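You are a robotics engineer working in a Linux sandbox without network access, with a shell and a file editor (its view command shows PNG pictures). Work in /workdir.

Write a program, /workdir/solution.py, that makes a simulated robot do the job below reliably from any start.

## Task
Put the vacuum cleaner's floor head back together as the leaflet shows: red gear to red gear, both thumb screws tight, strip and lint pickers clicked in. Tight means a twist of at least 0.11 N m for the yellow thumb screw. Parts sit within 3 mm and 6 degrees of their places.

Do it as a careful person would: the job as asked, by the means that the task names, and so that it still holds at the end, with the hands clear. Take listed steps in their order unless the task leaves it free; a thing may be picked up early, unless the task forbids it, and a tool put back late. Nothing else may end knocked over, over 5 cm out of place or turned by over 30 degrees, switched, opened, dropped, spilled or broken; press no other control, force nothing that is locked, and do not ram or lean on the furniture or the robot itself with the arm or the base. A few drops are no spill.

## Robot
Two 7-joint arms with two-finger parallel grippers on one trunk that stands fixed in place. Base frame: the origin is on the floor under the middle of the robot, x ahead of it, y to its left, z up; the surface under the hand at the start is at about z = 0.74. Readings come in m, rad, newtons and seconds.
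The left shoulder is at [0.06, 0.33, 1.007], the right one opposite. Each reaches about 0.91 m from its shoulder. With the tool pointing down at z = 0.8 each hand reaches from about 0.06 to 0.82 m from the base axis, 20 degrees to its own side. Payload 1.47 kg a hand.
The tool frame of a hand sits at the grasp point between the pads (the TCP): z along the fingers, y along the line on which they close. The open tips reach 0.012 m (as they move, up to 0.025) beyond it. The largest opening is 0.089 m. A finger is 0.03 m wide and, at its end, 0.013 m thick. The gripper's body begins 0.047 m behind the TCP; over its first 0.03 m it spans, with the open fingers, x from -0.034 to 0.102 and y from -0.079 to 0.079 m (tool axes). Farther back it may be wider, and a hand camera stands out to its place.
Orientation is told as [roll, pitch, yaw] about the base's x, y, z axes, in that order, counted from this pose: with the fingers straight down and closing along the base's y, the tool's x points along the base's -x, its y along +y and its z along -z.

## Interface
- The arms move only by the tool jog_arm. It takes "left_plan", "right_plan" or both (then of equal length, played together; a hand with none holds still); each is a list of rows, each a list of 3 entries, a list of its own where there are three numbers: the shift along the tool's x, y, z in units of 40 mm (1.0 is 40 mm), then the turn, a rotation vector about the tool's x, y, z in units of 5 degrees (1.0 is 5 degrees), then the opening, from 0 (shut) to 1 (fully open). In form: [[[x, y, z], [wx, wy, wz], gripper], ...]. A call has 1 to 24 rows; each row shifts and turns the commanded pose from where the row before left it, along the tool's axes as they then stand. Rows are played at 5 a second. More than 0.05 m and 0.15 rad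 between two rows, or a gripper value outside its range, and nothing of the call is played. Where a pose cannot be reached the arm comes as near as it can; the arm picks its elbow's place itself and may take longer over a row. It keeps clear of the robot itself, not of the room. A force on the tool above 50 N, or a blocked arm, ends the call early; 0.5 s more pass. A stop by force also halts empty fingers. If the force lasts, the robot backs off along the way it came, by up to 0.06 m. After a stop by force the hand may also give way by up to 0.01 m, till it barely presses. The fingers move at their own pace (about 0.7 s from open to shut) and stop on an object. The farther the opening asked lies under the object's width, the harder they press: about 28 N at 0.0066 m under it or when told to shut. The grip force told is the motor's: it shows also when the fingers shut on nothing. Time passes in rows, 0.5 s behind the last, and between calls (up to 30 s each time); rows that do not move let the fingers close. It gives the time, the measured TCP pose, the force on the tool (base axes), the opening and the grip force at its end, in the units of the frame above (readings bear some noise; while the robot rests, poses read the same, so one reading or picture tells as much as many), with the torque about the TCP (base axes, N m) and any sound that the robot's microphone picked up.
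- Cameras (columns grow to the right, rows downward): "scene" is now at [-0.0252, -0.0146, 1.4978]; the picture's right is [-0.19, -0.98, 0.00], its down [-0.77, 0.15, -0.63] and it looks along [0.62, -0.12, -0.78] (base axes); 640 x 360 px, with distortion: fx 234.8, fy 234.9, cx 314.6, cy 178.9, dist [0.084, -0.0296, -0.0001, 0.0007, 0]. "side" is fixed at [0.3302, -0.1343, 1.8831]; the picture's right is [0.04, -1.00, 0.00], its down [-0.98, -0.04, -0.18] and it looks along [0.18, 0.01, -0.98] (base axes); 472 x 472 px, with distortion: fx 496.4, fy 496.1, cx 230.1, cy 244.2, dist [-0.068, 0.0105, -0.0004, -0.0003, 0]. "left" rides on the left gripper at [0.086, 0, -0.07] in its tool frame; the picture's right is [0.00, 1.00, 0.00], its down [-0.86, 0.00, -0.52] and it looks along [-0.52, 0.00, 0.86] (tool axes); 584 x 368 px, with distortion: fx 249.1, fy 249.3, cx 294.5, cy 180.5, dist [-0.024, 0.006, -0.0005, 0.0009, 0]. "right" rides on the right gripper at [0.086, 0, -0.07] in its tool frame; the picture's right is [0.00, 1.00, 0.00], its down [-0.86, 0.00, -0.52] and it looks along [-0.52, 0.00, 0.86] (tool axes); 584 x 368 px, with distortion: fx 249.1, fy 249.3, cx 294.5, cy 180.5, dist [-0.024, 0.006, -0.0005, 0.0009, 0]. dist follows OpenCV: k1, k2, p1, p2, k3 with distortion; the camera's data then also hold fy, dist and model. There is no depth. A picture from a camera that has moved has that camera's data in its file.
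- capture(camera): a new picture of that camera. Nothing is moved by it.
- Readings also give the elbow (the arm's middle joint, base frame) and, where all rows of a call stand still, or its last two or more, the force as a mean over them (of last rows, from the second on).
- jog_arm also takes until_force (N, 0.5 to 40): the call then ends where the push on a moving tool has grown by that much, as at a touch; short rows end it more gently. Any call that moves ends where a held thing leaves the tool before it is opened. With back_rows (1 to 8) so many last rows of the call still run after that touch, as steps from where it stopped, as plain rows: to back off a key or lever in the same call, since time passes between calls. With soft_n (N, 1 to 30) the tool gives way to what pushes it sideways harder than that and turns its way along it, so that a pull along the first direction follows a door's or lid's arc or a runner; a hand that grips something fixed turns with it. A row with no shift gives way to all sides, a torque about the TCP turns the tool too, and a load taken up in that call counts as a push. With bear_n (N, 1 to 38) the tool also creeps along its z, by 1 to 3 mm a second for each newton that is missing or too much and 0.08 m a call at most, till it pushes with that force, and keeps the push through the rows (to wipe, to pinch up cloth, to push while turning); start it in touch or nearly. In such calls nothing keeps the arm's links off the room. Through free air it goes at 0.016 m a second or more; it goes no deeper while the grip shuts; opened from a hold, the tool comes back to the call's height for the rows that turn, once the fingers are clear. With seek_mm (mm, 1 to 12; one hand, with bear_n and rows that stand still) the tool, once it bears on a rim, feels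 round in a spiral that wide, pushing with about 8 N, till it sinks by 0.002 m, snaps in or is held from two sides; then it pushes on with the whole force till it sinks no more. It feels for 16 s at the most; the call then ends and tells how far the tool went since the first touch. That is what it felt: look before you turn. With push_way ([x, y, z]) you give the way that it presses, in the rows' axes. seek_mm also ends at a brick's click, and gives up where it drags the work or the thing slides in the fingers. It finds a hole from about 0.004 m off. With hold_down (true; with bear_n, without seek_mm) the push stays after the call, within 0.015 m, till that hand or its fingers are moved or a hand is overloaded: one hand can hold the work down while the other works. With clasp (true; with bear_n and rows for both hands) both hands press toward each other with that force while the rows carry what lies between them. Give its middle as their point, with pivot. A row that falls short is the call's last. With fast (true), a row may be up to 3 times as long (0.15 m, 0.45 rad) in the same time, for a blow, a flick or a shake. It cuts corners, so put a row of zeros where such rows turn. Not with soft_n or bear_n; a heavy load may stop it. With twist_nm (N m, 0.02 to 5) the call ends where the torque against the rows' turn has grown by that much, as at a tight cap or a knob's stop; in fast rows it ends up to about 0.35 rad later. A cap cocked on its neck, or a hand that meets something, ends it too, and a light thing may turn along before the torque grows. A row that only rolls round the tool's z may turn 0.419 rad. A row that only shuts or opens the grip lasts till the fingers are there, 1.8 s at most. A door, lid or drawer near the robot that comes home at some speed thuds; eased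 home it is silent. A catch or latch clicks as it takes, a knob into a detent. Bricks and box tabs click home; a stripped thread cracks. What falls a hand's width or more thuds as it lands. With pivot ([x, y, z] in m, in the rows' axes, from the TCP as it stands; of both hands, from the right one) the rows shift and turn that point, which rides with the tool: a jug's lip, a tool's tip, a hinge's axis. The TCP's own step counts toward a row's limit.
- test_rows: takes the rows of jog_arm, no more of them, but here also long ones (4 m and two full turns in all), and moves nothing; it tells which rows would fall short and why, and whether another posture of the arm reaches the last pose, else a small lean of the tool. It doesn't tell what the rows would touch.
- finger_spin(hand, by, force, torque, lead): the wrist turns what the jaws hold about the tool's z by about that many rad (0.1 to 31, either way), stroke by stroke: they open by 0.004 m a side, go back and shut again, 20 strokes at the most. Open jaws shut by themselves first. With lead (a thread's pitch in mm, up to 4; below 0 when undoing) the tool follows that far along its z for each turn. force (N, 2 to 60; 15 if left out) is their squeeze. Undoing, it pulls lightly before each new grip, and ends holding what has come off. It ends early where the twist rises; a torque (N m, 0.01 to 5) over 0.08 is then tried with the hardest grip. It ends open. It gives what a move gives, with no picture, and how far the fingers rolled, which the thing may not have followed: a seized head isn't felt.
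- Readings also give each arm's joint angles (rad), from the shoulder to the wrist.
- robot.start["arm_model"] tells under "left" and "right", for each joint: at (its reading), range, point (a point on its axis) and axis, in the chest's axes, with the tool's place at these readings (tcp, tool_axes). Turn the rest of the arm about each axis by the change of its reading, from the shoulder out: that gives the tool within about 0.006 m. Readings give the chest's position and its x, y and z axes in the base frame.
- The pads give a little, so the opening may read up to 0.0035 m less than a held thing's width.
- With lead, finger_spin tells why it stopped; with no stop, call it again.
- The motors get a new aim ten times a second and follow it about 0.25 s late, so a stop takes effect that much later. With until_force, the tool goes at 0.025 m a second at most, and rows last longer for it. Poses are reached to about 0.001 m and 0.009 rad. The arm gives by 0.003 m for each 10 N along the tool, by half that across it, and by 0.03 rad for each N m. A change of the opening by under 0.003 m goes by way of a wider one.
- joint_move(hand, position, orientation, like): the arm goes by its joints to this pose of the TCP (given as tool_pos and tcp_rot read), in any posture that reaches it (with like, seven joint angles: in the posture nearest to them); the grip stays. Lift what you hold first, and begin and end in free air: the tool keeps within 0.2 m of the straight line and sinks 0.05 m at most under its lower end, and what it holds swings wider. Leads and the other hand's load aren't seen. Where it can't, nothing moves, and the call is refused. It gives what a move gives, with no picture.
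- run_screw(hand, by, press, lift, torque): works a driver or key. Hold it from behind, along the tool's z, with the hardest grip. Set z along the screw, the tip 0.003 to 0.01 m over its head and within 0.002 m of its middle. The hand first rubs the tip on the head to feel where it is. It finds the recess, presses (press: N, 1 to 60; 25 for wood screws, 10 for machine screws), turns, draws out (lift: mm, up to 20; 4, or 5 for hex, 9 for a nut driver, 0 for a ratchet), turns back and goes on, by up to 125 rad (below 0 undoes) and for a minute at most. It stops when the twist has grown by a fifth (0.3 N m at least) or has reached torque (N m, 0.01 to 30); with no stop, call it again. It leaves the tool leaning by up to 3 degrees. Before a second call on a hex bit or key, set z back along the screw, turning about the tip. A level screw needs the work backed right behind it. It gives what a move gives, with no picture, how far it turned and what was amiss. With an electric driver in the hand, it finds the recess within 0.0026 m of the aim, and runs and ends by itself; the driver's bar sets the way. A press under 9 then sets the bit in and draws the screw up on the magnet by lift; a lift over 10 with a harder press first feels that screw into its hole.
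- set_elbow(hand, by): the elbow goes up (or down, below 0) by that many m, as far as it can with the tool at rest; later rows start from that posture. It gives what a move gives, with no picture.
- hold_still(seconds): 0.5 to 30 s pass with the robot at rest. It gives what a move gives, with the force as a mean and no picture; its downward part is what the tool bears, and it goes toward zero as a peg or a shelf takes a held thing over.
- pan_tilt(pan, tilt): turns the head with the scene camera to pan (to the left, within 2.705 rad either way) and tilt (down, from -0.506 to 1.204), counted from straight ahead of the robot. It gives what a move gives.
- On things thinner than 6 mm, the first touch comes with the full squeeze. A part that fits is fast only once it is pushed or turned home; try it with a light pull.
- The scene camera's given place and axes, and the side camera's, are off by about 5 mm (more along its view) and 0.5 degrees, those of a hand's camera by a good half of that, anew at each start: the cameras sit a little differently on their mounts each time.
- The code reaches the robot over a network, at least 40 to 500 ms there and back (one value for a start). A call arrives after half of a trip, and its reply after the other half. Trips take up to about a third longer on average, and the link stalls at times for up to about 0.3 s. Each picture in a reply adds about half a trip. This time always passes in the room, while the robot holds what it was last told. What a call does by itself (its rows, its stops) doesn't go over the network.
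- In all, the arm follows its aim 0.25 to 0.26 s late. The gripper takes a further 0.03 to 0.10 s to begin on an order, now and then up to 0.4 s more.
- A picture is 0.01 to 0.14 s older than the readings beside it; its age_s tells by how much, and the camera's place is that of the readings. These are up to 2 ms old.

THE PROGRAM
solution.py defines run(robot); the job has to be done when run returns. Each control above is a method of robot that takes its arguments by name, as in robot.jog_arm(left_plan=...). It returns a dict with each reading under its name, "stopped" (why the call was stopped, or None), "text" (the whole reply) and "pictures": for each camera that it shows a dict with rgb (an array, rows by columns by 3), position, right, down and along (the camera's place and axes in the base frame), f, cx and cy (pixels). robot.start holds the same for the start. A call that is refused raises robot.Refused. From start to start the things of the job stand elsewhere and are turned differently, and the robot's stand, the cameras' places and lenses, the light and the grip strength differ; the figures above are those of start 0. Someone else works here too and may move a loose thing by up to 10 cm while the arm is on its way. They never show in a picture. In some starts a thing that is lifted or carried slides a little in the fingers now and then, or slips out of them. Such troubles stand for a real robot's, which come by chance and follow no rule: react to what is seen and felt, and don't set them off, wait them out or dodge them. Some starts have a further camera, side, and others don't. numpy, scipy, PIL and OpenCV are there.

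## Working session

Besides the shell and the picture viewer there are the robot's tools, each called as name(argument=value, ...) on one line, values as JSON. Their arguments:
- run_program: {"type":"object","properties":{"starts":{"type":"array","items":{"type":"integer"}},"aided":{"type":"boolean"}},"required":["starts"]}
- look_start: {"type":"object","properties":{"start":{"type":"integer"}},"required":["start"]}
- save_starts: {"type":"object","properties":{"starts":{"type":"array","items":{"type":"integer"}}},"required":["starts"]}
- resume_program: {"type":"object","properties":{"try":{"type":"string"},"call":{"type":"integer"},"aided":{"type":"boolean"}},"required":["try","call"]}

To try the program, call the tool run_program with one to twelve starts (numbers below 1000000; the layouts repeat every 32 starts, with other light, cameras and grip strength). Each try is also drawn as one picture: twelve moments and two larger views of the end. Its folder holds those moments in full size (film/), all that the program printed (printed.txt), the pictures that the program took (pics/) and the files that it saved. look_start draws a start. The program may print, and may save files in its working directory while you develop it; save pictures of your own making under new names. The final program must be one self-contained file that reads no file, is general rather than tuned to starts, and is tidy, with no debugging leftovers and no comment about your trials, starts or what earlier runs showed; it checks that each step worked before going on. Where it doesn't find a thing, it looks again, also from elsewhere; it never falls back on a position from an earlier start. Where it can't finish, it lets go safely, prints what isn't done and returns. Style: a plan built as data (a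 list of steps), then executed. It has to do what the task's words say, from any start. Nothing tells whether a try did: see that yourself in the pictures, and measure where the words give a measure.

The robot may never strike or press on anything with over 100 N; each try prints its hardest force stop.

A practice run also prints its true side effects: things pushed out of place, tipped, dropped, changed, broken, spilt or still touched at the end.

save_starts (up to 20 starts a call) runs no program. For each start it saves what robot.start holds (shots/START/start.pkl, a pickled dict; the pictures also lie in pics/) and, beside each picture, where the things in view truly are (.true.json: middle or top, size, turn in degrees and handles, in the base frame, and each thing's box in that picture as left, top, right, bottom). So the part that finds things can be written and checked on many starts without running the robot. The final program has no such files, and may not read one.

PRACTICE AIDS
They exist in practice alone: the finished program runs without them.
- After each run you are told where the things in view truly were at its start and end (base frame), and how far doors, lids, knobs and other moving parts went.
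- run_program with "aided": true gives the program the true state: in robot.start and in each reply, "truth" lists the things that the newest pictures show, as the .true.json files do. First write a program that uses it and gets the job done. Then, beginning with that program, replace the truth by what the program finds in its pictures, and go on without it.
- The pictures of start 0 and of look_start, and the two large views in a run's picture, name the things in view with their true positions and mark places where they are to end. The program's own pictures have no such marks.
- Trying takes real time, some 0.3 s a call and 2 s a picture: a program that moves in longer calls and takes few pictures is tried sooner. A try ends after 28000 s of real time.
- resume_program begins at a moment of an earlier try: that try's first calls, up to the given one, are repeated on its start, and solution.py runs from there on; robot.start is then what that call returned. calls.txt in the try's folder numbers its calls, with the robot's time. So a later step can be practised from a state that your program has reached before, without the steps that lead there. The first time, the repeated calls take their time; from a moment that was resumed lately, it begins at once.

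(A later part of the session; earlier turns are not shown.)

```bash
cd /workdir && cat src/g_plan.py src/h_bench.py
```

```text
# ------------------------------------------------------------------ choosing hand and grasp

Grasp = namedtuple('Grasp', 'tool width cost rock')       # tool: its pose in the part's frame
Hold = namedtuple('Hold', 'tool stop cost')               # likewise; stop: mm short of the part's place
Move = namedtuple('Move', 'cost arm thing grasp hold')
LEANS = (0, 10, -10, 20, -20, 30, -30, 40)
MOST_LEAN = 45.0
SPARE_OPENING = (14, 8)


def grasps(anchor, width, inset, yaws=(0, 180), leans=LEANS, slides=(0,), cost=0.0):
    """Grasps whose pads cover the anchor, inset mm from their tips, slid and leant along the pads."""
    return [Grasp(shift(*anchor) @ turn(z=yaw) @ turn(y=lean) @ shift(slide, 0, tip_reach(width) - inset) @ TOOL_DOWN,
                  width, cost + abs(lean) / 10 + abs(slide) / 8, np.eye(4))
            for yaw in yaws for lean in leans for slide in slides]


def off_centre(distance, y, z, width, inset, cost=0.0):
    """Grasps of a long part from which the camera sees its nearer end."""
    return [grasp for side, yaw in ((-1, 0), (1, 180))
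            for grasp in grasps((side * distance, y, z), width, inset, [yaw], LEANS[:5], cost=cost)]


def rocked(some, degrees, cost):
    """The grasps made by a hand that leans across the pads, which rock the part to themselves."""
    return [grasp._replace(cost=grasp.cost + cost, rock=turn(x=side * degrees)) for grasp in some for side in SIDES]


SLIDES = (0, 3, -3, 7, -7)
GRASPS = {
    BLOCK.name: (grasps((0, 0, 25), 23.7, 4.3, slides=SLIDES) + grasps((0, 0, 26.5), 23.7, 3, slides=SLIDES, cost=1)
                 + grasps((0, 0, 24), 13.8, 5, (90, 270), slides=SLIDES, cost=2)),
    ROLLER.name: off_centre(42, 0, 0, 29.5, 5) + off_centre(15, 0, 0, 29.5, 5, 2) + off_centre(42, 0, 0, 29.5, 2.5, 2),
    WHEEL.name: grasps((0, 0, 9), 14, 3, (90,), [0]) + grasps((0, 0, 11), 14, 2.5, (90,), [0], cost=2),
    PLATE.name: off_centre(45, CHANNEL, 14.5, 11.5, 3.3) + off_centre(20, CHANNEL, 14.5, 11.5, 3.3, 2),
    SCREW.name: grasps((0, 0, 19.5), 22.4, 3.5, [0], slides=(0, 5, -5)),
    STRIP.name: (off_centre(25, 0, 14.5, 4, 3.7) + off_centre(0, 0, 14.5, 4, 3.7, 2)
                 + rocked(off_centre(25, 0, 14.5, 4, 3.7), 9, 3)),
    PICKER.name: (grasps((0, 0, 8), 11.8, 3.3, slides=(0, 7, -7)) + grasps((0, 0, 9), 11.8, 1, slides=SLIDES, cost=1.5)
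                  + grasps((0, 0, 8), 33.6, 3.3, (90, 270), slides=SLIDES, cost=2))}


def lean_of(tool):
    return np.degrees(np.arccos(np.clip(-tool[2, 2], -1, 1)))


def touches(shape, where, others, margin):
    """Whether a shape comes within the margin (mm) of one of the others."""
    return overlaps(shape, where, others, margin * MM) or any(
        overlaps(other, place, [(shape, where)], margin * MM) for other, place in others)


def hand_fits(tool, opening, table, others, margin):
    hand = hand_shape(round(opening))
    return apply(tool, hand.points)[:, 2].min() > table + 1.5 * MM and not touches(hand, tool, others, margin)


def reachable(arm, kind, where, tool):
    """The like tool poses in a part's frame that the arm reaches, with their costs, cheapest first."""
    found = []
    for alike in kind.alike:
        goal = where @ alike @ tool
        lean = lean_of(goal)
        if lean <= MOST_LEAN and np.linalg.norm((goal[:3, 3] - arm.shoulder)[:2]) > 0.2:
            spare = -max(arm.overreach(goal), arm.overreach(raised(goal, 25))) / MM
            if spare > 3 and not any(agree(goal, bad, 15, 8) for bad in arm.shunned):
                found.append((lean / 10 + max(25 - spare, 0) / 8 + arm.wrist_spins(goal)[0][0] / 400, alike @ tool))
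    return sorted(found, key=lambda pair: pair[0])[:18]


def hold_to_take(thing, width, choices, table, others):
    """The best Hold among the choices that takes the thing, or None; its stop is the opening to come with."""
    best = None
    for cost, tool in choices:
        goal = thing.pose @ tool
        for extra, spare, margin in ((0, SPARE_OPENING[0], 4), (0.3, SPARE_OPENING[0], 1.2), (1, SPARE_OPENING[1], 1.2)):
            if ((best is None or cost + extra < best.cost) and hand_fits(goal, width + spare, table, others, margin)
                    and not touches(hand_shape(round(width + spare)), goal, [thing.body], 0)):
                best = Hold(tool, width + spare, cost + extra)
    return best


def hold_to_place(place, width, choices, let_go, table, others, margin=1.0):
    """The best Hold among the choices that brings a part to within let_go mm of a place, or None."""
    best = None
    for cost, tool in choices:
        for stop in np.linspace(0, let_go, 3 if let_go else 1):
            if (best is None or cost + stop / 8 < best.cost) and hand_fits(
                    raised(place @ tool, stop), width + 2, table, others, margin):
                best = Hold(tool, stop, cost + stop / 8)
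    return best


def best_move(arms, thing, place, let_go, table, others):
    """The cheapest Move that brings the thing to the place in one go, or None."""
    best = None
    for grasp, arm in itertools.product(sorted(GRASPS[thing.kind.name], key=lambda g: g.cost), arms):
        if best and best.cost < grasp.cost:
            break
        starts = reachable(arm, thing.kind, thing.pose, grasp.rock @ grasp.tool)
        ends = starts and reachable(arm, thing.kind, place, grasp.tool)
        if not ends or (best and best.cost < grasp.cost + starts[0][0] + ends[0][0]):
            continue
        put = hold_to_place(place, grasp.width, ends, let_go, table, others)
        take = put and hold_to_take(thing, grasp.width, starts, table, others)
        if take and (best is None or grasp.cost + take.cost + put.cost < best.cost):
            best = Move(grasp.cost + take.cost + put.cost, arm, thing, grasp, take)
    return best


# ------------------------------------------------------------------ the bench and what lies on it

TABLE = 0.74
LADEN, UNLADEN = (13.0, 25.0), (38.0, 85.0)   # mm to a row, and least height over the table
HEADROOM = 12.0                                # mm over the things
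PARKING = {'left': tool_pose((0.28, 0.52, 1.0), 70), 'right': tool_pose((0.32, -0.50, 1.0), -70)}
PARKED_JOINTS = (-35, -40, 0, 140, 0, 80, -125)
OVERVIEWS = {     # x and y looked at, distance, slant
    'right': [(0.56, -0.50, 0.38, 12), (0.84, -0.17, 0.47, 45), (0.50, -0.12, 0.38, 12)],
    'left': [(0.52, 0.28, 0.30, 15), (0.72, 0.10, 0.30, 25), (0.40, 0.06, 0.30, 10)]}
MOUNT_VIEWS = [(40, 45), (130, 10), (260, 25), (80, 30), (310, 40), (180, 5)]   # yaw from the arm's line, slant
HUNTING_GROUND = [np.array([x, y, TABLE]) for x in (0.34, 0.54, 0.74) for y in (-0.64, -0.40, -0.16, 0.08, 0.32)]


class Thing:
    """A thing on the bench; a part that is built in has a seat, its pose in the housing's frame."""

    def __init__(self, kind, where, seat=None):
        self.kind, self.pose, self.seat = kind, where, seat

    @property
    def body(self):
        return self.kind.shape, self.pose


class Load:
    """A part in a hand; held is its pose in the tool frame, seen the same as the camera renders it."""

    def __init__(self, kind, width, held, origin):
        self.kind, self.width, self.origin = kind, width, origin
        self.held, self.seen, self.marks = held, held, None

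    def _fit(self, view, reach, swing):
        found = fit([view], self.kind.shape, view.tool @ self.seen, (reach, 0.4, reach, 0.4, swing, 0.4),
                    frame=view.tool @ shift(z=20))
        return Fit(inverse(view.tool) @ found.pose, found.score)

    def _support(self, view, seen):
        """How many of the edges in memory show where this pose puts them, from 0 to 1."""
        points, normals, offsets = self.marks
        pixels = view.project(apply(view.tool @ seen, points)) + offsets[:, None] * normals
        misses, strength = view.nearest_steps(pixels, normals, 1.8)
        return np.mean((strength > 0.04) * np.exp(-(misses / 0.6) ** 2))

    def memorise(self, view):
        """Learns how the part looks as it is held."""
        self.seen = self._fit(view, 2, 2).pose
        points, pixels, normals = view.edges(self.kind.shape, view.tool @ self.seen)
        offsets, strength = view.nearest_steps(pixels, normals, 1.8)
        strong = strength >= min(0.08, np.median(strength))
        self.marks = points[strong], normals[strong], offsets[strong]
        note('memorise', delta(self.seen, self.held))  #dev

    def follow(self, view):
        """Takes in how far the part has slid in the fingers."""
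        now, score = self._fit(view, 5, 9)
        gain = self._support(view, now) - self._support(view, self.seen)
        note('follow', delta(now, self.seen), 'score %.2f gain %.2f of %.2f' % (score, gain, self._support(view, now)))  #dev
        if score > LIKELY and gain > 0.08:
            self.held, self.seen = now @ inverse(self.seen) @ self.held, now
            self.memorise(view)


class Bench:
    """Knows where things are, looks for them, and moves the hands among them."""

    def __init__(self, robot):
        self.arms = [Arm(robot, 'right'), Arm(robot, 'left')]
        self.table = TABLE
        self.things, self.tight, self.overview, self.last_seen = [], [], [], {}

    def all(self, kind):
        return [thing for thing in self.things if thing.kind is kind]

    def bodies(self, *left_out):
        return [thing.body for thing in self.things if thing not in left_out]

    @property
    def housing(self):
        return self.all(HOUSING)[0]

    @property
    def assembly(self):
        return [thing for thing in self.things if thing.kind is HOUSING or thing.seat is not None]

    def forget(self, thing):
        self.things.remove(thing)
        self.last_seen[thing.kind.name] = thing.pose[:3, 3]

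    # -- moving

    def clearing(self, aim, carried, least):
        """The lowest height of a tool pose at which the carried shapes pass over the table and its things."""
        points = np.vstack([apply(aim @ held, shape.points[::3]) for shape, held in carried])
        below = np.full(len(points), self.table + least * MM)
        for shape, where in self.bodies(*self.all(LEAFLET)):
            back = inverse(where)
            over = crosses(apply(back, points * (1, 1, 0)), apply(back, where[:3, 3] + 100 * UP),
                           (shape.low + shape.high) / 2, (shape.high - shape.low) / 2 + 15 * MM)
            below[over] = np.maximum(below[over], apply(where, shape.points[::5])[:, 2].max() + HEADROOM * MM)
        return aim[2, 3] + (below - points[:, 2]).max()

    def _way(self, arm, goal, carried, spin, back):
        """Aims that lead to over the goal, no farther out than x = back, and those that descend to it."""
        step, least = LADEN if arm.load else UNLADEN
        first, second = (moved(T, (min(back - T[0, 3], 0), 0, 0)) for T in (arm.aim, goal))
        aims = ([arm.aim] + arm.line(arm.aim, first, step) + arm.line(first, second, step, spin)
                + arm.line(second, goal, step))
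        heights = np.array([max(self.clearing(arm.drawn_in(T), carried, least), min(arm.aim[2, 3], goal[2, 3]))
                            for T in aims])
        heights[[0, -1]] = np.maximum(heights[[0, -1]], (arm.aim[2, 3], goal[2, 3]))
        rows = np.arange(len(aims))
        heights = (heights - 0.7 * step * MM * np.maximum(abs(rows - rows[:, None]) - 1, 0)).max(axis=1)
        aims = [arm.drawn_in(moved(T, UP * (height - T[2, 3]))) for T, height in zip(aims, heights)]
        return arm.line(arm.aim, aims[0], step) + aims[1:], arm.line(aims[-1], goal, 0.7 * step)

    def _route(self, arm, goal, opening, beyond):
        """Aims that lead over the things and past the leaflet to the goal, from where beyond is in reach."""
        carried = arm.carried(opening)
        leaflets = [leaflet.body for leaflet in self.all(LEAFLET)]
        backs = [np.inf] + [where[0, 3] - room for _, where in leaflets for room in (0.13, 0.24)]
        for _, spin in arm.wrist_spins(goal):
            ways = functools.lru_cache(lambda back: self._way(arm, goal, carried, spin, back))
            for margin, back in itertools.product((12, 2), backs):
                across, descent = ways(back)
                if not any(touches(shape, T @ held, leaflets, margin) for T in across for shape, held in carried):
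                    if arm.can_follow(across + descent + arm.line(goal, beyond) + [beyond]):
                        return across, descent
                    break
        arm.shunned.append(beyond)
        raise Trouble(f'the {arm.side} hand finds no way')

    def go(self, arm, goal, opening=None, beyond=None):
        """Brings a hand to the goal, while the other one waits aside."""
        for other in self.arms:
            if other is not arm:
                self.park(other)
        if abs(arm.joints[2]) > 60:
            self.park(arm)
        self._travel(arm, goal, opening, beyond)
        arm.raise_elbow()

    def park(self, arm):
        parking = PARKING[arm.side]
        if not agree(arm.aim, parking, 30, 10):
            try:
                self._travel(arm, parking)
            except Trouble:
                arm.move(arm.drawn_in(moved(arm.aim, UP * max(parking[2, 3] - arm.aim[2, 3], 0))), 20, until_force=15)
        if abs(arm.joints[2]) > 20 or not agree(arm.aim, parking, 30, 10):
            arm.swing(parking, PARKED_JOINTS)

    def _travel(self, arm, goal, opening=None, beyond=None):
        goal = arm.drawn_in(goal)
        over, descent = self._route(arm, goal, opening or 0, goal if beyond is None else beyond)
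        stopped = arm.play(over if opening else over + descent)
        if opening and not stopped:
            arm.asked = opening
            stopped = arm.play(descent + [goal])
        if stopped or not agree(arm.pose, goal, 10, 4):
            raise Trouble(f'the {arm.side} hand was held up on its way: {stopped}')

    def glance(self, arm, target, distance, facing, slant):
        """A view of the target; facing is the camera's yaw from the line that leads there from the shoulder."""
        bearing = np.degrees(np.arctan2(*(target - arm.shoulder)[1::-1]))
        yaw = bearing + facing * (1 if arm.side == 'left' else -1)
        goal = arm.drawn_in(viewpoint(target, distance, yaw, slant))
        goal[2, 3] = max(goal[2, 3], self.clearing(goal, arm.carried(FULL_OPENING), 55))
        self.go(arm, goal, FULL_OPENING)
        return arm.look()

    # -- looking

    def look_over(self, arm):
        views = []
        for x, y, distance, slant in OVERVIEWS[arm.side]:
            self.go(arm, viewpoint(np.array([x, y, self.table]), distance, 0, slant), FULL_OPENING)
            views.append(arm.look())
        arm.lens.learn_wood(views, self.table)
        self.overview += views

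    def calibrate(self, arm):
        """Learns how a hand's camera is mounted, and where the housing is, from three sides."""
        views = []
        for facing, slant in MOUNT_VIEWS:
            try:
                views.append(self.glance(arm, self.housing.pose[:3, 3] + 25 * MM * UP, 0.2, facing, slant))
            except Trouble:
                continue
            if len(views) >= 3:
                where, score = fit_mount(views[-3:], HOUSING.shape, self.housing.pose, (10, 10, 1, 0, 0, 3))
                note('mount', arm.side, show(arm.lens.mount), 'H', show(where), '%.2f' % score)  #dev
                if score > 0.55:
                    self.housing.pose = where
                    return
        arm.lens.mount = np.eye(4)
        self.forget(self.housing)
        raise Trouble('the housing does not show as expected')

    def spot(self, kind, views, area):
        """Adds those things of a kind that the views show and that are still missing."""
        base, nests = NESTS.get(kind.name, (None, []))
        found = sorted((recognise(views, kind, thing.pose @ nest, (5, 5, 0, 0, 0, 2), self.bodies())
                        for thing in self.all(base) for nest in nests), key=lambda f: -f.score)
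        self._admit(kind, found)
        missing = kind.count - len(self.all(kind))
        if missing and kind is LEAFLET:
            self._admit(kind, [search_leaflet(views, self.table, self.bodies())])
        elif missing:
            self._admit(kind, search(views, kind, self.table, area, self.bodies(), missing))
        return len(self.all(kind)) == kind.count

    def _admit(self, kind, found):
        for where, score in found:
            note('spot', kind.name, show(where), '%.2f' % score)  #dev
            known = self.all(kind)
            if (score > (LIKELY if kind is LEAFLET else SURE) and len(known) < kind.count
                    and all(gap(where, thing.pose)[0] > 10 for thing in known)):
                self.things.append(Thing(kind, where))
            elif score > 0.25 and all(gap(where, thing.pose)[0] > 10 for thing in known):
                self.last_seen.setdefault(kind.name, where[:3, 3])

    def hunt(self, kind):
        """Looks from ever more places, and from two sides, till all things of a kind are known."""
        near = self.last_seen.get(kind.name, WORK_AREA[0]) * (1, 1, 0) + self.table * UP
        targets = [near] + sorted(HUNTING_GROUND, key=lambda target: np.linalg.norm(target - near))
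        distance = 0.23 if is_small(kind) else 0.38
        targets = targets[:4] if kind.name in self.last_seen else targets  #dev
        for (facing, slant), target in itertools.product(((35, 22), (115, 15)), targets):
            if len(self.all(kind)) == kind.count:
                return
            arm = min(self.arms, key=lambda a: np.linalg.norm((target - a.shoulder)[:2]))
            try:
                view = self.glance(arm, target, distance, facing, 45 if kind is LEAFLET else slant)
            except Trouble:
                continue
            for base in self.all(NESTS.get(kind.name, [None])[0]):
                if best_views([view], base.kind, base.pose) and not self.confirm(base, view):
                    self.spot(base.kind, [view], (base.pose[:3, 3], (0.15, 0.15)))
            self.spot(kind, [view], (target, (0.8 * distance, 0.8 * distance)))
        if len(self.all(kind)) < kind.count:
            raise Stuck(f'no {kind.name} is to be found')

    def confirm(self, thing, view):
        """Refines a loose thing's pose, or forgets the thing if the view doesn't show it there."""
        spread = (9, 9, 0, 0, 0, 10 if is_small(thing.kind) else 3)
        where, score = recognise([view], thing.kind, thing.pose, spread, self.bodies(thing))
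        note('confirm', thing.kind.name, delta(where, thing.pose, 1), '%.2f' % score)  #dev
        found = score > (LIKELY if agree(where, thing.pose, 4, 8) else SURE)
        if found:
            thing.pose = where
        else:
            self.forget(thing)
        return found

    def follow_housing(self, arm, view, spread):
        """Refines the pose of the housing and of all in it. Returns whether it was where expected."""
        top = next((thing for thing in self.assembly if thing.kind is PLATE), self.housing)
        carried = [(arm.load.kind.shape, view.tool @ arm.load.held)] if arm.load else []
        hiding = [thing.body for thing in self.assembly if thing is not top] + carried
        found = recognise([view], top.kind, top.pose, (spread, spread, 0, 0, 0, spread / 3), hiding)
        note('housing', delta(found.pose, top.pose, 1), '%.2f' % found.score)  #dev
        in_place = found.score > (LIKELY if agree(found.pose, top.pose, 2.5, 1) else SURE)
        for facing in () if in_place else (40, 130):
            view = self.glance(arm, top.pose[:3, 3], 0.36, facing, 25)
            found = (search([view], top.kind, top.pose[2, 3], (top.pose[:3, 3], (0.15, 0.15)), []) + [found])[0]
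            note('housing sought', delta(found.pose, top.pose, 1), '%.2f' % found.score)  #dev
            if found.score > SURE:
                break
        if not in_place and found.score <= SURE:
            raise Trouble('the housing is not to be seen')
        change = found.pose @ inverse(top.pose)
        for thing in self.assembly:
            thing.pose = change @ thing.pose
        return in_place

    def free_spots(self, near):
        """Level poses on bare wood round the housing, the nearest to a point first."""
        middle = self.housing.pose[:3, 3] + (0.07, 0, 0)
        grid = level_grid((middle, (0.12, 0.48)), self.table, 0.03).reshape(-1, 3)
        share, seen = shares_at(self.overview, 'wood', grid[:, None] + patch((-40, 0, 40), (-40, 0, 40), [0]))
        grid = grid[(share * seen).mean(axis=1) > 0.5]
        return [pose(point) for point in grid[np.argsort(np.linalg.norm(grid - near, axis=1))]]
```

```bash
cd /workdir && cat src/i_work.py src/z_run.py mk.sh; cat exp/dev.py 2>/dev/null | head -80; ls exp tools
```

```text
# ------------------------------------------------------------------ handling one part

Seating = namedtuple('Seating', 'kind seats mouth let_go click')
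TOUCH, PUSH = 4.0, 10.0   # N
THREAD = 6.0              # mm that a thumb screw sinks as it is turned home
DIRECT = 9.0              # a move that costs more than this goes by way of a stopover, if there is one


def take(bench, move):
    """Picks a thing up as the Move tells."""
    arm, thing, grasp, hold = move.arm, move.thing, move.grasp, move.hold
    goal = thing.pose @ hold.tool
    note('TAKE', thing.kind.name, arm.side, 'cost %.1f lean %.0f' % (move.cost, lean_of(goal)), show(thing.pose))  #dev
    bench.go(arm, backed(goal, 45), hold.stop, goal)
    if not bench.confirm(thing, arm.look()):
        raise Trouble(f'the {thing.kind.name} is not where it was')
    goal = thing.pose @ hold.tool
    if not hand_fits(goal, hold.stop, bench.table, bench.bodies(thing), 0):
        raise Trouble(f'the {thing.kind.name} needs another grasp')
    arm.settle(backed(goal, 22), 0.7)
    if arm.move(goal, 4, until_force=TOUCH + 1) and gap(arm.pose, goal)[0] > 2.5:
        arm.shunned.append(goal)
        arm.move(backed(goal, 45), 10)
        raise Trouble(f'a finger met something at the {thing.kind.name}')
    arm.settle(goal, 0.5)
    if abs(arm.grip(0) - grasp.width) > 2.5:
        st(arm, 'bad grip')  #dev
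        arm.grip(hold.stop)
        arm.move(backed(goal, 45), 10)
        raise Trouble(f'the fingers did not close well on the {thing.kind.name}')
    st(arm, 'shut', goal)  #dev
    error = inverse(arm.pose) @ goal
    held = pose(error[:3, 3] * (1, 0, 1), turn_of(error) * (0, 1, 0)) @ inverse(grasp.tool)
    bench.things.remove(thing)
    arm.load = Load(thing.kind, grasp.width, held, thing.pose)
    arm.load.memorise(arm.look())
    if arm.move(raised(arm.aim, 25), 8):
        raise Trouble(f'the {thing.kind.name} did not come up')


def has_load(bench, arm):
    """Whether the hand still holds its part; a part that has fallen is noted as lying below."""
    if arm.load and arm.opening < 0.5 * arm.load.width:
        note('DROPPED', arm.load.kind.name, show(arm.pose))  #dev
        bench.last_seen[arm.load.kind.name] = (arm.pose @ arm.load.held)[:3, 3]
        arm.load = None
    return arm.load is not None


def look_at_load(bench, arm):
    view = arm.look()
    if not has_load(bench, arm):
        raise Trouble('the part slipped out of the fingers')
    arm.load.follow(view)
    return view


def carry(bench, arm, place, let_go):
    """Carries the load to well over a place. Returns its turn there and how far short it must stop."""
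    load = arm.load
    for _ in range(4):
        choices = reachable(arm, load.kind, place, inverse(load.held))
        hold = (hold_to_place(place, load.width, choices, let_go, bench.table, bench.bodies())
                or hold_to_place(raised(place, 1.5), load.width, choices, let_go, bench.table, bench.bodies(), 0))
        if hold is None:
            break
        goal, alike = place @ hold.tool, hold.tool @ load.held
        lowest = apply(place, load.kind.shape.points)[:, 2].min()
        note('carry', 'lean %.0f stop %.1f' % (lean_of(goal), hold.stop))  #dev
        try:
            bench.go(arm, raised(goal, (bench.table - lowest) / MM + 66), None, goal)
            return alike, hold.stop
        except Trouble:
            if not any(bad is goal for bad in arm.shunned):
                raise
    raise Trouble(f'the {load.kind.name} cannot be brought to its place as it is held')


def lower(bench, arm, goal, stop):
    """Lowers the load till it touches, or is stop mm over the goal."""
    arm.settle(moved(goal, UP * (arm.aim[2, 3] - goal[2, 3])), 0.4)
    st(arm, 'hover', goal)  #dev
    arm.heard = ''
    arm.move(raised(goal, stop - 1.5), 2, until_force=TOUCH)
    st(arm, 'touch', goal)  #dev
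    if not has_load(bench, arm):
        raise Trouble('the part slipped out of the fingers')


def release(bench, arm, thing):
    """Lets go of the load, which is then this thing, and draws the hand back."""
    arm.ease()
    roomy = hand_fits(arm.pose, arm.load.width + 9, bench.table, bench.bodies(), 1.0)
    arm.grip(arm.load.width + (9 if roomy else 4.5))
    arm.load = None
    bench.things.append(thing)
    arm.move(backed(arm.aim, 45), 8)


def set_down(bench, arm, place):
    """Sets the load down loose, on the table or in a nest."""
    load = arm.load
    alike, stop = carry(bench, arm, place, 0)
    look_at_load(bench, arm)
    goal = place @ alike @ inverse(load.held)
    arm.move(raised(goal, 14), 6, until_force=TOUCH)
    lower(bench, arm, goal, stop - 2)
    release(bench, arm, Thing(load.kind, place))


def line_up(bench, arm, seat, seating):
    """Brings the load to just over the mouth of a seat. Returns the tool's goal and how far short to stop."""
    load = arm.load
    for _ in range(4):
        alike, stop = carry(bench, arm, bench.housing.pose @ seat, seating.let_go)
        planned = bench.housing.pose @ seat @ alike @ inverse(load.held)
        for spread in (9, 3):
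            in_place = bench.follow_housing(arm, look_at_load(bench, arm), spread)
            goal = bench.housing.pose @ seat @ alike @ inverse(load.held)
            if not (in_place and agree(goal, planned, 10, 4)):
                break
            if spread == 3:
                return goal, stop
            if arm.play(arm.line(arm.aim, moved(goal, UP * (arm.aim[2, 3] - goal[2, 3])))):
                break
            if arm.move(raised(goal, seating.mouth + 5), 8):
                break
    raise Trouble(f'the {load.kind.name} cannot be lined up')


def insert(bench, arm, seat, seating):
    """Puts the load into a seat, feeling for the way in where it meets a rim."""
    for reach in (2.5, 3.5, 5.0):
        goal, stop = line_up(bench, arm, seat, seating)
        lower(bench, arm, goal, stop)

        def is_in(slack):
            return 'snap' in arm.heard if seating.click else arm.pose[2, 3] - goal[2, 3] < (slack + 1.3) * MM

        for slack, options in ((stop, {}), (seating.let_go, {'seek_mm': reach})):
            if not is_in(slack):
                arm.bear(PUSH, 1.4, **options)
                st(arm, 'bear', goal)  #dev
        if is_in(seating.let_go):
            part = Thing(seating.kind, bench.housing.pose @ seat, seat)
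            release(bench, arm, part)
            return part
        arm.move(raised(arm.pose, seating.mouth + 8), 4)
    raise Trouble(f'the {seating.kind.name} does not go in')


def height_in_seat(bench, arm, part):
    """How far (mm) the view from here shows a part above its seat, or None if it isn't there."""
    view = arm.look()
    bench.follow_housing(arm, view, 6)
    where, score = recognise([view], part.kind, part.pose, (0.4, 0.4, 9, 0.5, 0.5, 0.5), bench.bodies(part))
    note('SEATED', part.kind.name, delta(where, part.pose, 1), '%.2f' % score)  #dev
    return (where[2, 3] - part.pose[2, 3]) / MM if score > 0.3 else None


def resting_places(bench, kind, near, yaw, others):
    """Poses in which a part can be left: in the free nests made for it, then on the table near a point."""
    base, nests = NESTS.get(kind.name, (None, []))
    spots = [thing.pose @ nest for thing in bench.all(base) for nest in nests]
    spots = [spot for spot in spots if all(gap(spot, thing.pose)[0] > 15 for thing in bench.all(kind))]
    if kind not in (WHEEL, STRIP):
        on_table = (spot @ turn(z=yaw + more) @ resting(kind, UPRIGHT)
                    for spot in bench.free_spots(near) for more in (0, 45, 90, 135))
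        spots += itertools.islice((spot for spot in on_table if not touches(kind.shape, spot, others, 25)), 0, 60, 3)
    return spots


def stopover(bench, part, place, let_go):
    """The best Move of a part to a free spot from where it gets to its place, with that spot; or None."""
    kind, others, found = part.kind, bench.bodies(part), []
    spots = resting_places(bench, kind, (part.pose[:3, 3] + place[:3, 3]) / 2, yaw_of(place), others)
    for spot in spots:
        first = best_move(bench.arms, part, spot, 0, bench.table, others)
        second = first and best_move(bench.arms, Thing(kind, spot), place, let_go, bench.table, others)
        if second:
            found.append((second.cost + first.cost / 2, first, spot))
        if len(found) == 4:
            break
    return min(found, key=lambda option: option[0])[1:] if found else None


def put_away(bench, arm):
    """Frees a hand after trouble: its load is set down on a free spot."""
    arm.resync()
    if has_load(bench, arm):
        load, others = arm.load, bench.bodies()
        now = arm.pose @ load.held
        for spot in resting_places(bench, load.kind, now[:3, 3], yaw_of(now), others) + [load.origin]:
            if hold_to_place(spot, load.width, reachable(arm, load.kind, spot, inverse(load.held)), 0, bench.table, others):
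                return set_down(bench, arm, spot)
        raise Trouble(f'there is no place for the {load.kind.name}')


# ------------------------------------------------------------------ the steps

def survey(bench):
    """Finds all things and learns how the cameras are mounted."""
    right, left = bench.arms
    bench.things, bench.overview = [], []
    bench.look_over(right)
    for kind in (HOUSING, LEAFLET):
        if not bench.spot(kind, bench.overview, WORK_AREA):
            bench.hunt(kind)
    bench.calibrate(right)
    bench.forget(bench.all(LEAFLET)[0])
    if not bench.spot(LEAFLET, bench.overview, WORK_AREA):
        bench.hunt(LEAFLET)
    bench.look_over(left)
    bench.calibrate(left)
    kinds = (PLATE, STAND, HOLDER, ROLLER, STRIP, WHEEL, SCREW, PICKER, BLOCK)
    for kind in [kind for kind in kinds if not bench.spot(kind, bench.overview, WORK_AREA)]:
        bench.hunt(kind)
    check_truth(bench)  #dev


def next_move(bench, seating):
    """The part and the seat to go on with, and the Move that joins them (None if no single one does)."""
    parts = bench.all(seating.kind)
    settled = [part for part in parts if part.seat is not None]
    moves = {}
    for part, (number, seat) in itertools.product(parts, enumerate(seating.seats)):
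        if part.seat is not seat:
            moves[part, number] = best_move(bench.arms, part, bench.housing.pose @ seat, seating.let_go,
                                            bench.table, bench.bodies(part, *settled))

    def cost(pair):
        return 0 if pair not in moves else moves[pair].cost + 4 if moves[pair] else 40

    pairs = min((list(zip(parts, order)) for order in itertools.permutations(range(len(parts)))),
                key=lambda some: sum(map(cost, some)))
    part, number = min((pair for pair in pairs if all(one.seat is not seating.seats[pair[1]] for one in settled)), key=cost)
    return part, seating.seats[number], moves[part, number]


def build_in(bench, seating):
    """Fills the seats with parts of one kind."""
    kind = seating.kind
    for _ in range(8):
        bench.hunt(kind)
        if all(part.seat is not None for part in bench.all(kind)):
            return
        part, seat, move = next_move(bench, seating)
        detour = None
        if part.seat is None and (move is None or move.cost > DIRECT):
            detour = stopover(bench, part, bench.housing.pose @ seat, seating.let_go)
        if detour:
            take(bench, detour[0])
            set_down(bench, detour[0].arm, detour[1])
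        elif move:
            take(bench, move)
            part = insert(bench, move.arm, seat, seating)
            height_in_seat(bench, move.arm, part)
        else:
            raise Trouble(f'no hand gets at the {kind.name}')
    raise Trouble(f'the {kind.name} does not stay in its seat')


def turn_home(bench, screw, torque):
    """Turns a thumb screw that stands in its hole till it is down and has twice taken the twist."""
    over_head = shift(z=17.5 + tip_reach(22.4)) @ TOOL_DOWN
    options = [(cost, arm, tool) for arm in bench.arms for cost, tool in reachable(arm, SCREW, screw.pose, over_head)]
    if not options:
        raise Trouble('no hand reaches a thumb screw')
    _, arm, tool = min(options, key=lambda option: option[0])
    bench.go(arm, raised(screw.pose @ tool, 25), 34, screw.pose @ tool)
    twisted = 0
    for _ in range(12):
        height = height_in_seat(bench, arm, screw)
        if height is None:
            arm.move(raised(arm.aim, 35), 8)
            bench.forget(screw)
            raise Trouble('a thumb screw is not in its hole')
        down = height < 2.5 - THREAD
        if down and twisted > 1:
            arm.move(raised(arm.aim, 35), 8)
            return
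        goal = tool_pose(raised(screw.pose @ over_head, max(height, -THREAD))[:3, 3], yaw_and_lean(arm.aim)[0])
        arm.move(goal, 4, until_force=TOUCH)
        arm.settle(goal, 0.3)
        way = -0.5 if twisted > 1 else 1.0
        reply = arm.call('finger_spin', hand=arm.side, by=12.6 * way, torque=torque, lead=np.sign(way))
        arm.resync()
        st(arm, 'spun', goal)  #dev
        arm.grip(34)
        twisted = twisted + 1 if way > 0 and 'twist' in (reply['stopped'] or '') else 0
    raise Trouble('a thumb screw does not get tight')


def tighten(bench, seating, torque):
    """Turns the thumb screws home with this twist (N m)."""
    build_in(bench, seating)
    for screw in bench.all(SCREW):
        if screw not in bench.tight:
            turn_home(bench, screw, torque)
            bench.tight.append(screw)


# ------------------------------------------------------------------ the plan

def pair(x, y, z):
    return [shift(side * x, y, z) for side in SIDES]


ON_PLATE = 27.0 + DECK
PLAN = [   # what, how, and with which figures; seats, mouths and letting go in mm, as the leaflet orders them
    ('find the parts', survey, ()),
    ('bearing blocks into their sockets', build_in, [Seating(BLOCK, pair(*SOCKET, FLOOR), 11.2, 7, False)]),
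    ('roller into the blocks, red gear to red gear', build_in, [Seating(ROLLER, [shift(0, SOCKET[1], 28.5)], 10.4, 4, False)]),
    ('wheels into their forks', build_in, [Seating(WHEEL, pair(*FORKS, 30.2), 14.8, 3, False)]),
    ('sole plate onto the housing', build_in, [Seating(PLATE, [shift(z=27)], 15.0, 3, False)]),
    ('thumb screws in and tight', tighten, [Seating(SCREW, pair(*BOSS, ON_PLATE - 9), 9.0, 4, False), 0.17]),
    ('strip clicked into its channel', build_in, [Seating(STRIP, [shift(0, CHANNEL, ON_PLATE)], 7.7, 0, True)]),
    ('lint pickers clicked into their pockets', build_in, [Seating(PICKER, pair(*POCKET, ON_PLATE), 3.0, 0, True)])]


def attempt(action, *arguments):
    """Whether the action went through without trouble."""
    try:
        action(*arguments)
        return True
    except Trouble as trouble:
        print(f'  {trouble}')
        return False


def carry_out(bench, action, figures):
    try:
        for _ in range(6):
            if attempt(action, bench, *figures):
                return True
            for arm in bench.arms:
                if not any(attempt(put_away, bench, arm) for _ in range(2)):
                    raise Stuck('a part cannot be set down')
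    except Stuck as reason:
        print(f'  {reason}')
    return False


def run(robot):
    bench = Bench(robot)
    dev_start(bench)  #dev
    for number, (title, action, figures) in enumerate(PLAN):
        note('=====', title)  #dev
        if not carry_out(bench, action, figures):
            print('Not done:', '; '.join(step[0] for step in PLAN[number:]))
            break
    else:
        print('The floor head is together.')
    for arm in bench.arms:
        attempt(bench.park, arm)
    dev_end(bench)  #dev
#!/bin/bash
# mk.sh [final] [extra.py]
cd /workdir
if [ "$1" = final ]; then cat src/[a-z]_*.py | grep -v '#dev$' > solution.py
else cat src/[a-z]_*.py exp/dev.py $1 > solution.py; fi
(cd /tmp; python3 -c "exec(open('/workdir/solution.py').read())"); date

import pickle,sys,builtins
_LOG=open('log.txt','w'); _T=[0.0]; _LOOKS=[]; _LAST=[None]; _R=[None]
def note(*a): _LOG.write('%6.1f '%_T[0]+' '.join(map(str,a))+'\n'); _LOG.flush()
def print(*a): note('PRINT',*a); builtins.print('%.0f'%_T[0],*a)
def _f(v): return '['+' '.join('%.1f'%x for x in v)+']'
def show(T): return _f(T[:3,3]*1e3)+_f(np.degrees(turn_of(T)))
def delta(A,B,world=0):
    if world: return _f((A[:3,3]-B[:3,3])*1e3)+_f(np.degrees(turn_of(A@inverse(B))))
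    return show(shift(z=-20)@A@inverse(B)@shift(z=20))
def st(a,tag='',g=None):
    r=a.reply
    note('  ',tag,delta(a.pose,g,1) if g is not None else show(a.pose),'F',_f(a.force),'w %.1f'%a.opening,[l[:150] for l in r['text'].split('\n') if l and not l.startswith(('t:','left','right','chest','head pan','stopped in row'))] or '', 'STOP' if r['stopped'] else '')
class Spy:
    def __init__(s,r): s.__dict__['r']=r
    def __getattr__(s,k):
        f=getattr(s.r,k)
        if k in('start','Refused'): return f
        def g(**a):
            r=f(**a); _T[0]=r.get('t',_T[0]) or _T[0]
            if k=='capture': _LAST[0]=r
            if k=='test_rows' and 'would fall short' in r['text']: note('test_rows',r['text'][:260].replace('\n',' | '))
            for l in r['text'].split('\n'):
                if l.startswith('heard'): note('   ',l)
            return r
        return g
_init=Arm.__init__
def _dev_init(self,robot,*a,**k): _init(self,Spy(robot),*a,**k)
Arm.__init__=_dev_init
_look=Arm.look
def _dev_look(self):
    v=_look(self); d={k:x for k,x in _LAST[0]['pictures'][self.side].items() if k!='rgb'}
    b=_R[0]
    d.update(tcp=self.pose,joints=self.reading('joint angles'),side=self.side,opening=self.opening+(3 if self.load else 0),t=_T[0],mount=self.lens.mount,wood=self.lens.wood,things=[(t.kind.name,t.pose,t.seat) for t in b.things],load=self.load and (self.load.kind.name,self.load.held,self.load.seen),truth=_LAST[0].get('truth'))
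    note('look #%d'%len(_LOOKS),self.side,'j',' '.join('%.0f'%x for x in np.degrees(self.reading('joint angles')))); _LOOKS.append(d); pickle.dump(_LOOKS,open('looks.pkl','wb'))
    return v
Arm.look=_dev_look
def dev_start(b): _R[0]=b
def check_truth(b): pass
def dev_end(b): note('END',[(t.kind.name,show(t.pose)) for t in b.things if t.kind is HOUSING])
exp:
dev.py
e1.py
e10.py
e2.py
e3.py
e4.py
e5.py
e6.py
e7.py
e8.py
e9.py
lib.py
p1.py
p2.py
res30.txt
s30.txt
x.py

tools:
base.py
both.sh
dimfit.py
drops.py
fit7.py
fit_h.py
fit_h2.py
fit_h3.py
fit_p.py
lay.py
log.sh
mont.py
off.py
ortho.py
pk.py
sub.py
t.py
t_block.py
t_block2.py
t_fallen.py
t_find.py
t_follow.py
t_plan.py
v.py
```

```bash
cd /workdir && cat tools/base.py tools/t_find.py tools/drops.py tools/t_fallen.py tools/log.sh tools/sub.py tools/v.py; cat tools/both.sh
```

```text
import glob,pickle,sys,os
sys.path.insert(0,'/workdir/tools')
for _f in sorted(glob.glob('/workdir/src/[a-y]_*.py')): exec(compile(open(_f).read(),_f,'exec'))
def load(f):
    d=pickle.load(open(f,'rb')); l=Lens(); l.mount=d['mount']; l.wood=d.get('wood',np.array([-.05,.33,.05])); v=View(d,l,d['told']@inverse(CAMERA),d['opening']); v.d=d; v.name=os.path.basename(f)[:-4]; return v
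def show(T): return f"{np.round(T[:3,3]*1e3,2)} {np.round(np.degrees(turn_of(T)),2)}"
def draw(v,items,sc=3,crop=None):
    im=cv2.resize(v.rgb[...,::-1],None,fx=sc,fy=sc,interpolation=cv2.INTER_CUBIC)
    cols=[(0,255,0),(255,0,255),(0,255,255),(255,255,0),(0,0,255)]
    for k,(s,T) in enumerate(items):
        _,px,_=v.edges(s,T,[it for j,it in enumerate(items) if j!=k])
        for p in px: cv2.circle(im,tuple(np.round(((p+.5)*sc-.5)*4).astype(int)),4,cols[k%5],-1,cv2.LINE_AA,2)
    if crop: im=im[int(crop[1]*sc):int(crop[3]*sc),int(crop[0]*sc):int(crop[2]*sc)]
    im=im.copy(); cv2.putText(im,v.name,(4,14),0,0.5,(0,255,255),1)
    return im
def mont(ims,cols,out='/workdir/view/a.png'):
    h=max(i.shape[0] for i in ims); w=max(i.shape[1] for i in ims)
    ims=[np.pad(i,((0,h-i.shape[0]),(0,w-i.shape[1]),(0,0))) for i in ims]
    while len(ims)%cols: ims.append(ims[0]*0)
    cv2.imwrite(out,np.vstack([np.hstack(ims[i:i+cols]) for i in range(0,len(ims),cols)]))
import lay as _lay
NAMES={'brush roller':'roller','grey wheel':'wheel','leaflet':'leaflet','red lint picker':'picker','roller stand':'stand','rubber strip':'strip','sole plate':'plate','vacuum head housing':'housing','wheel holder':'holder','white bearing block':'block','yellow thumb screw':'screw'}
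def truth_poses(ths):
    out={}
    for t in ths:
        n=NAMES.get(t['name']); c=t['centre']
        if n is None: continue
        z={'roller':c[2],'wheel':c[2]}.get(n,t['foot_top_z'][0])
        T=pose((c[0],c[1],z))@turn(z=t['yaw'])
        if n=='housing': T=T@shift(y=-28.5)
        if n=='leaflet': T=T@shift(y=-96.5)
        if not any(gap(T,o)[0]<3 for o in out.get(n,[])): out.setdefault(n,[]).append(T)
    return out
def survey_views(s,run='013'):
    V=[load(f) for f in sorted(glob.glob(f'/workdir/runs/{run}_start{s}/[RL]?.pkl'))]
    for h in 'RL':
        W=[v for v in V if v.name[0]==h]; l=Lens()
        for v in W: v.lens=l
        l.learn_wood(W,.74)
    return V,truth_poses(_lay.things(s%32)+[t for v in V for t in (v.d['truth'] or [])])
def start_views(s):
    d=pickle.load(open(f'/workdir/shots/{s}/start.pkl','rb')); V=[]
    for h in('right','left'):
        v=View(d['pictures'][h],Lens(),89); v.lens.learn_wood([v],.74); v.name=h[0].upper()+'s'; v.d={'side':h}; V.append(v)
    return V,truth_poses(_lay.things(s))
KINDS={k.name:k for k in (HOUSING,STAND,HOLDER,LEAFLET,BLOCK,ROLLER,WHEEL,PLATE,SCREW,STRIP,PICKER)}
def note(*a): pass
def _f(v): return '['+' '.join('%.1f'%x for x in v)+']'
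def delta(A,B,world=0):
    if world: return _f((A[:3,3]-B[:3,3])*1e3)+_f(np.degrees(turn_of(A@inverse(B))))
    return show(shift(z=-20)@A@inverse(B)@shift(z=20))
class Run:
    def __init__(s,name):
        s.dir=glob.glob(f'/workdir/runs/{name}')[0]; s.L=pickle.load(open(s.dir+'/looks.pkl','rb'))
        s.files=[f for f in sorted(glob.glob(s.dir+'/pics/*.png'),key=lambda f:int(os.path.basename(f).split('_')[0])) if not os.path.basename(f).startswith('000')]
        s.lens={}
        for d in s.L:
            l=s.lens.setdefault(d['side'],Lens()); l.mount,l.wood=d['mount'],d['wood']
    def __getitem__(s,i):
        d=dict(s.L[i]); d['rgb']=cv2.imread(s.files[i])[...,::-1].copy()
        v=View(d,s.lens[d['side']],d['tcp'] if 'tcp' in d else d['told']@inverse(CAMERA),d['opening']); v.d=d; v.name=f"{s.dir[-11:].replace('start','').split('/')[-1]}#{i%len(s.L)}{d['side'][0]}"
        v.things=[Thing(KINDS[n],p,st) for n,p,st in d['things']]
        v.items=[t.body for t in v.things]+([(KINDS[d['load'][0]].shape,v.tool@d['load'][1])] if d['load'] else [])
        return v
exec(open('/workdir/tools/base.py').read())
import time
KK=dict(housing=HOUSING,leaflet=LEAFLET,plate=PLATE,stand=STAND,holder=HOLDER,roller=ROLLER,strip=STRIP,wheel=WHEEL,screw=SCREW,picker=PICKER,block=BLOCK)
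def emulate(s,V,T):
    f=f'/workdir/view/mount{s}.pkl'
    if os.path.exists(f):
        V[0].lens.mount,V[-1].lens.mount=pickle.load(open(f,'rb')); return
    items=[(KK[n].shape,T[n][0]) for n in('housing','plate','stand','holder') if n in T]
    def sight(x):
        V[0].lens.mount=nudge(x[:6]); V[-1].lens.mount=nudge(x[6:12])
        return [(v,sh,t@nudge([x[12+3*i],x[13+3*i],0,0,0,x[14+3*i]]),()) for v in V for i,(sh,t) in enumerate(items)]
    x,sc=solve_edges(sight,(3,3,3,.5,.5,.5)*2+(.03,.03,.3)*len(items),(7,6,5,4,3,2,1.5,1.3))
    print('emulated',x[:12].round(1),sc); pickle.dump((V[0].lens.mount,V[-1].lens.mount),open(f,'wb'))
for s in map(int,sys.argv[1:]):
    V,T=survey_views(s); emulate(s,V,T); known=[]; P={}; out=[]
    for n,k in KK.items():
        t0=time.time(); got=[]; W=V[3:] if n in('housing',) else V
        if k.name in NESTS:
            b,ns=NESTS[k.name]
            got=sorted([recognise(W,k,P[b.name]@x,(4,4,0,0,0,2),known) for x in ns],key=lambda f:-f.score)[:k.count]
            pass
            got=[f for f in got if f.score>SURE]
        if n=='leaflet': got=[search_leaflet(W,.74,known)]
        if len(got)<k.count: got+=search(W,k,.74,WORK_AREA,known,k.count-len(got)+1)
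        for f in got[:k.count]: known.append((k.shape,f.pose)); P[k.name]=f.pose
        e=[]
        for f in got:
            t=min(T.get(n,[np.eye(4)]),key=lambda t:gap(t,f.pose)[0])
            d=gap(t,f.pose)[0]; y=min(abs(wrap(yaw_of(t@a)-yaw_of(f.pose))) for a in k.alike); e.append('%.2f'%f.score+('' if d<2.5 and (y<4 or n=='screw') else '!%.0f,%.0f'%(d,y)+(str((inverse(t)@f.pose)[:2,3].round(3)) if n=='leaflet' else '')))
        out.append(f"{n} {' '.join(e)};")
    print(s,' '.join(out),flush=True)
exec(open('/workdir/tools/base.py').read())
def cases(pattern='019_start*'):
    out=[]
    for d in sorted(glob.glob('/workdir/runs/'+pattern)):
        R=None
        for l in open(d+'/log.txt'):
            if ' CLOSE ' in l:
                R=R or Run(os.path.basename(d)); name,wh,ids,aimed,tr=eval(l.split(' CLOSE ')[1])
                out.append((R,KINDS[name],wh,ids,np.array(aimed),tr))
    return out
def crop_at(v,c,half,sc,items=(),label=''):
    im=draw(v,list(items),sc); p=((v.project(np.array(c))+.5)*sc).astype(int); h=int(half*sc)
    im=np.pad(im,((h+600,h+600),(h+600,h+600),(0,0))); p=np.clip(p,-500,2500)+600; im=im[p[1]:p[1]+2*h,p[0]:p[0]+2*h].copy()
    cv2.putText(im,label,(2,12),0,0.42,(0,255,255),1); return im
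exec(open('/workdir/tools/drops.py').read())
import time
ims=[]; C=cases(); sel=[int(a) for a in sys.argv[2:]]
for n in sel:
    R,k,wh,ids,aimed,tr=C[n]; V=[R[i] for i in ids]; others=V[0].items; t0=time.time()
    mid=(k.shape.low+k.shape.high)/2
    c=aimed+np.random.default_rng(n).normal(0,.006,3); c[2]=.76
    P=likely_poses(V,k,c,0.025,.74,1); c2=apply(P[0].pose,mid); t1=time.time()
    P=likely_poses(V,k,c2,0.012,.74,12); t2=time.time()
    F=[fit_freely(V,k,p.pose,others) for p in P]; t3=time.time()
    b=int(np.argmax([f.score for f in F])); f=F[b]
    ax=0 if k in (WHEEL,) else 2
    print(n,k.name,len(all_turns(k.name)),'t %.0f %.0f %.0f'%(t1-t0,t2-t1,t3-t2),'err1',_f((c2-tr['centre'])*1e3),'err',_f((apply(f.pose,mid)-tr['centre'])*1e3),'tilt %.0f/%d'%(np.degrees(np.arccos(f.pose[2,ax])),tr['tilt']),'rank',b,'coarse %.2f'%P[0].score,' '.join('%.2f'%x.score for x in F[:12]),'paint %.2f'%paint_share(V,k,f.pose,others),flush=True)
    for v in V: ims.append(crop_at(v,tr['centre'],50 if is_small(k) else 150,2.4 if is_small(k) else .8,[(k.shape,f.pose)],f"{n} {f.score:.2f}"))
mont(ims,6,f'/workdir/view/{sys.argv[1]}.png')
#!/bin/bash
# log.sh run_start [from_t] [to_t]
awk -v a=${2:-0} -v b=${3:-99999} '$1>=a && $1<=b' /workdir/runs/${1/_/_start}/log.txt | grep -v ' settle ' | cut -c1-${W:-170} | sed -E 's/^ +//; s/ +/ /g; s/-0\.0/0/g; s/0\.0([] ])/0\1/g; s/ j [-0-9 ]+$//' | awk '/look #/{printf "%s%s ",$3,substr($4,1,1); next}{print}'
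def sub(p,a,b):
    p='/workdir/'+p; s=open(p).read(); assert s.count(a)==1,(p,s.count(a),a); open(p,'w').write(s.replace(a,b))
def between(p,start,end,b):
    p='/workdir/'+p; s=open(p).read(); assert s.count(start)==1,(p,s.count(start),start); i=s.index(start); j=s.index(end,i+1) if end else len(s); open(p,'w').write(s[:i]+b+s[j:])
# v.py cols scale crop|- draw(0/1) run:idx,idx ...
exec(open('/workdir/tools/base.py').read())
cols,sc,crop,dr=int(sys.argv[1]),float(sys.argv[2]),sys.argv[3],int(sys.argv[4]); ims=[]
for a in sys.argv[5:]:
    n,ix=a.split(':'); n=n.replace('_','_start'); R=Run(n)
    for i in ix.split(','):
        v=R[int(i)]; ims.append(draw(v,v.items if dr else [],sc,None if crop=='-' else list(map(int,crop.split(',')))))
mont(ims,cols)
#!/bin/bash
cd /workdir; export OMP_NUM_THREADS=1 OPENBLAS_NUM_THREADS=1
python3 $1 $2 > view/f1.txt 2>&1 & python3 $1 $3 > view/f2.txt 2>&1; wait; cat view/f1.txt view/f2.txt
```

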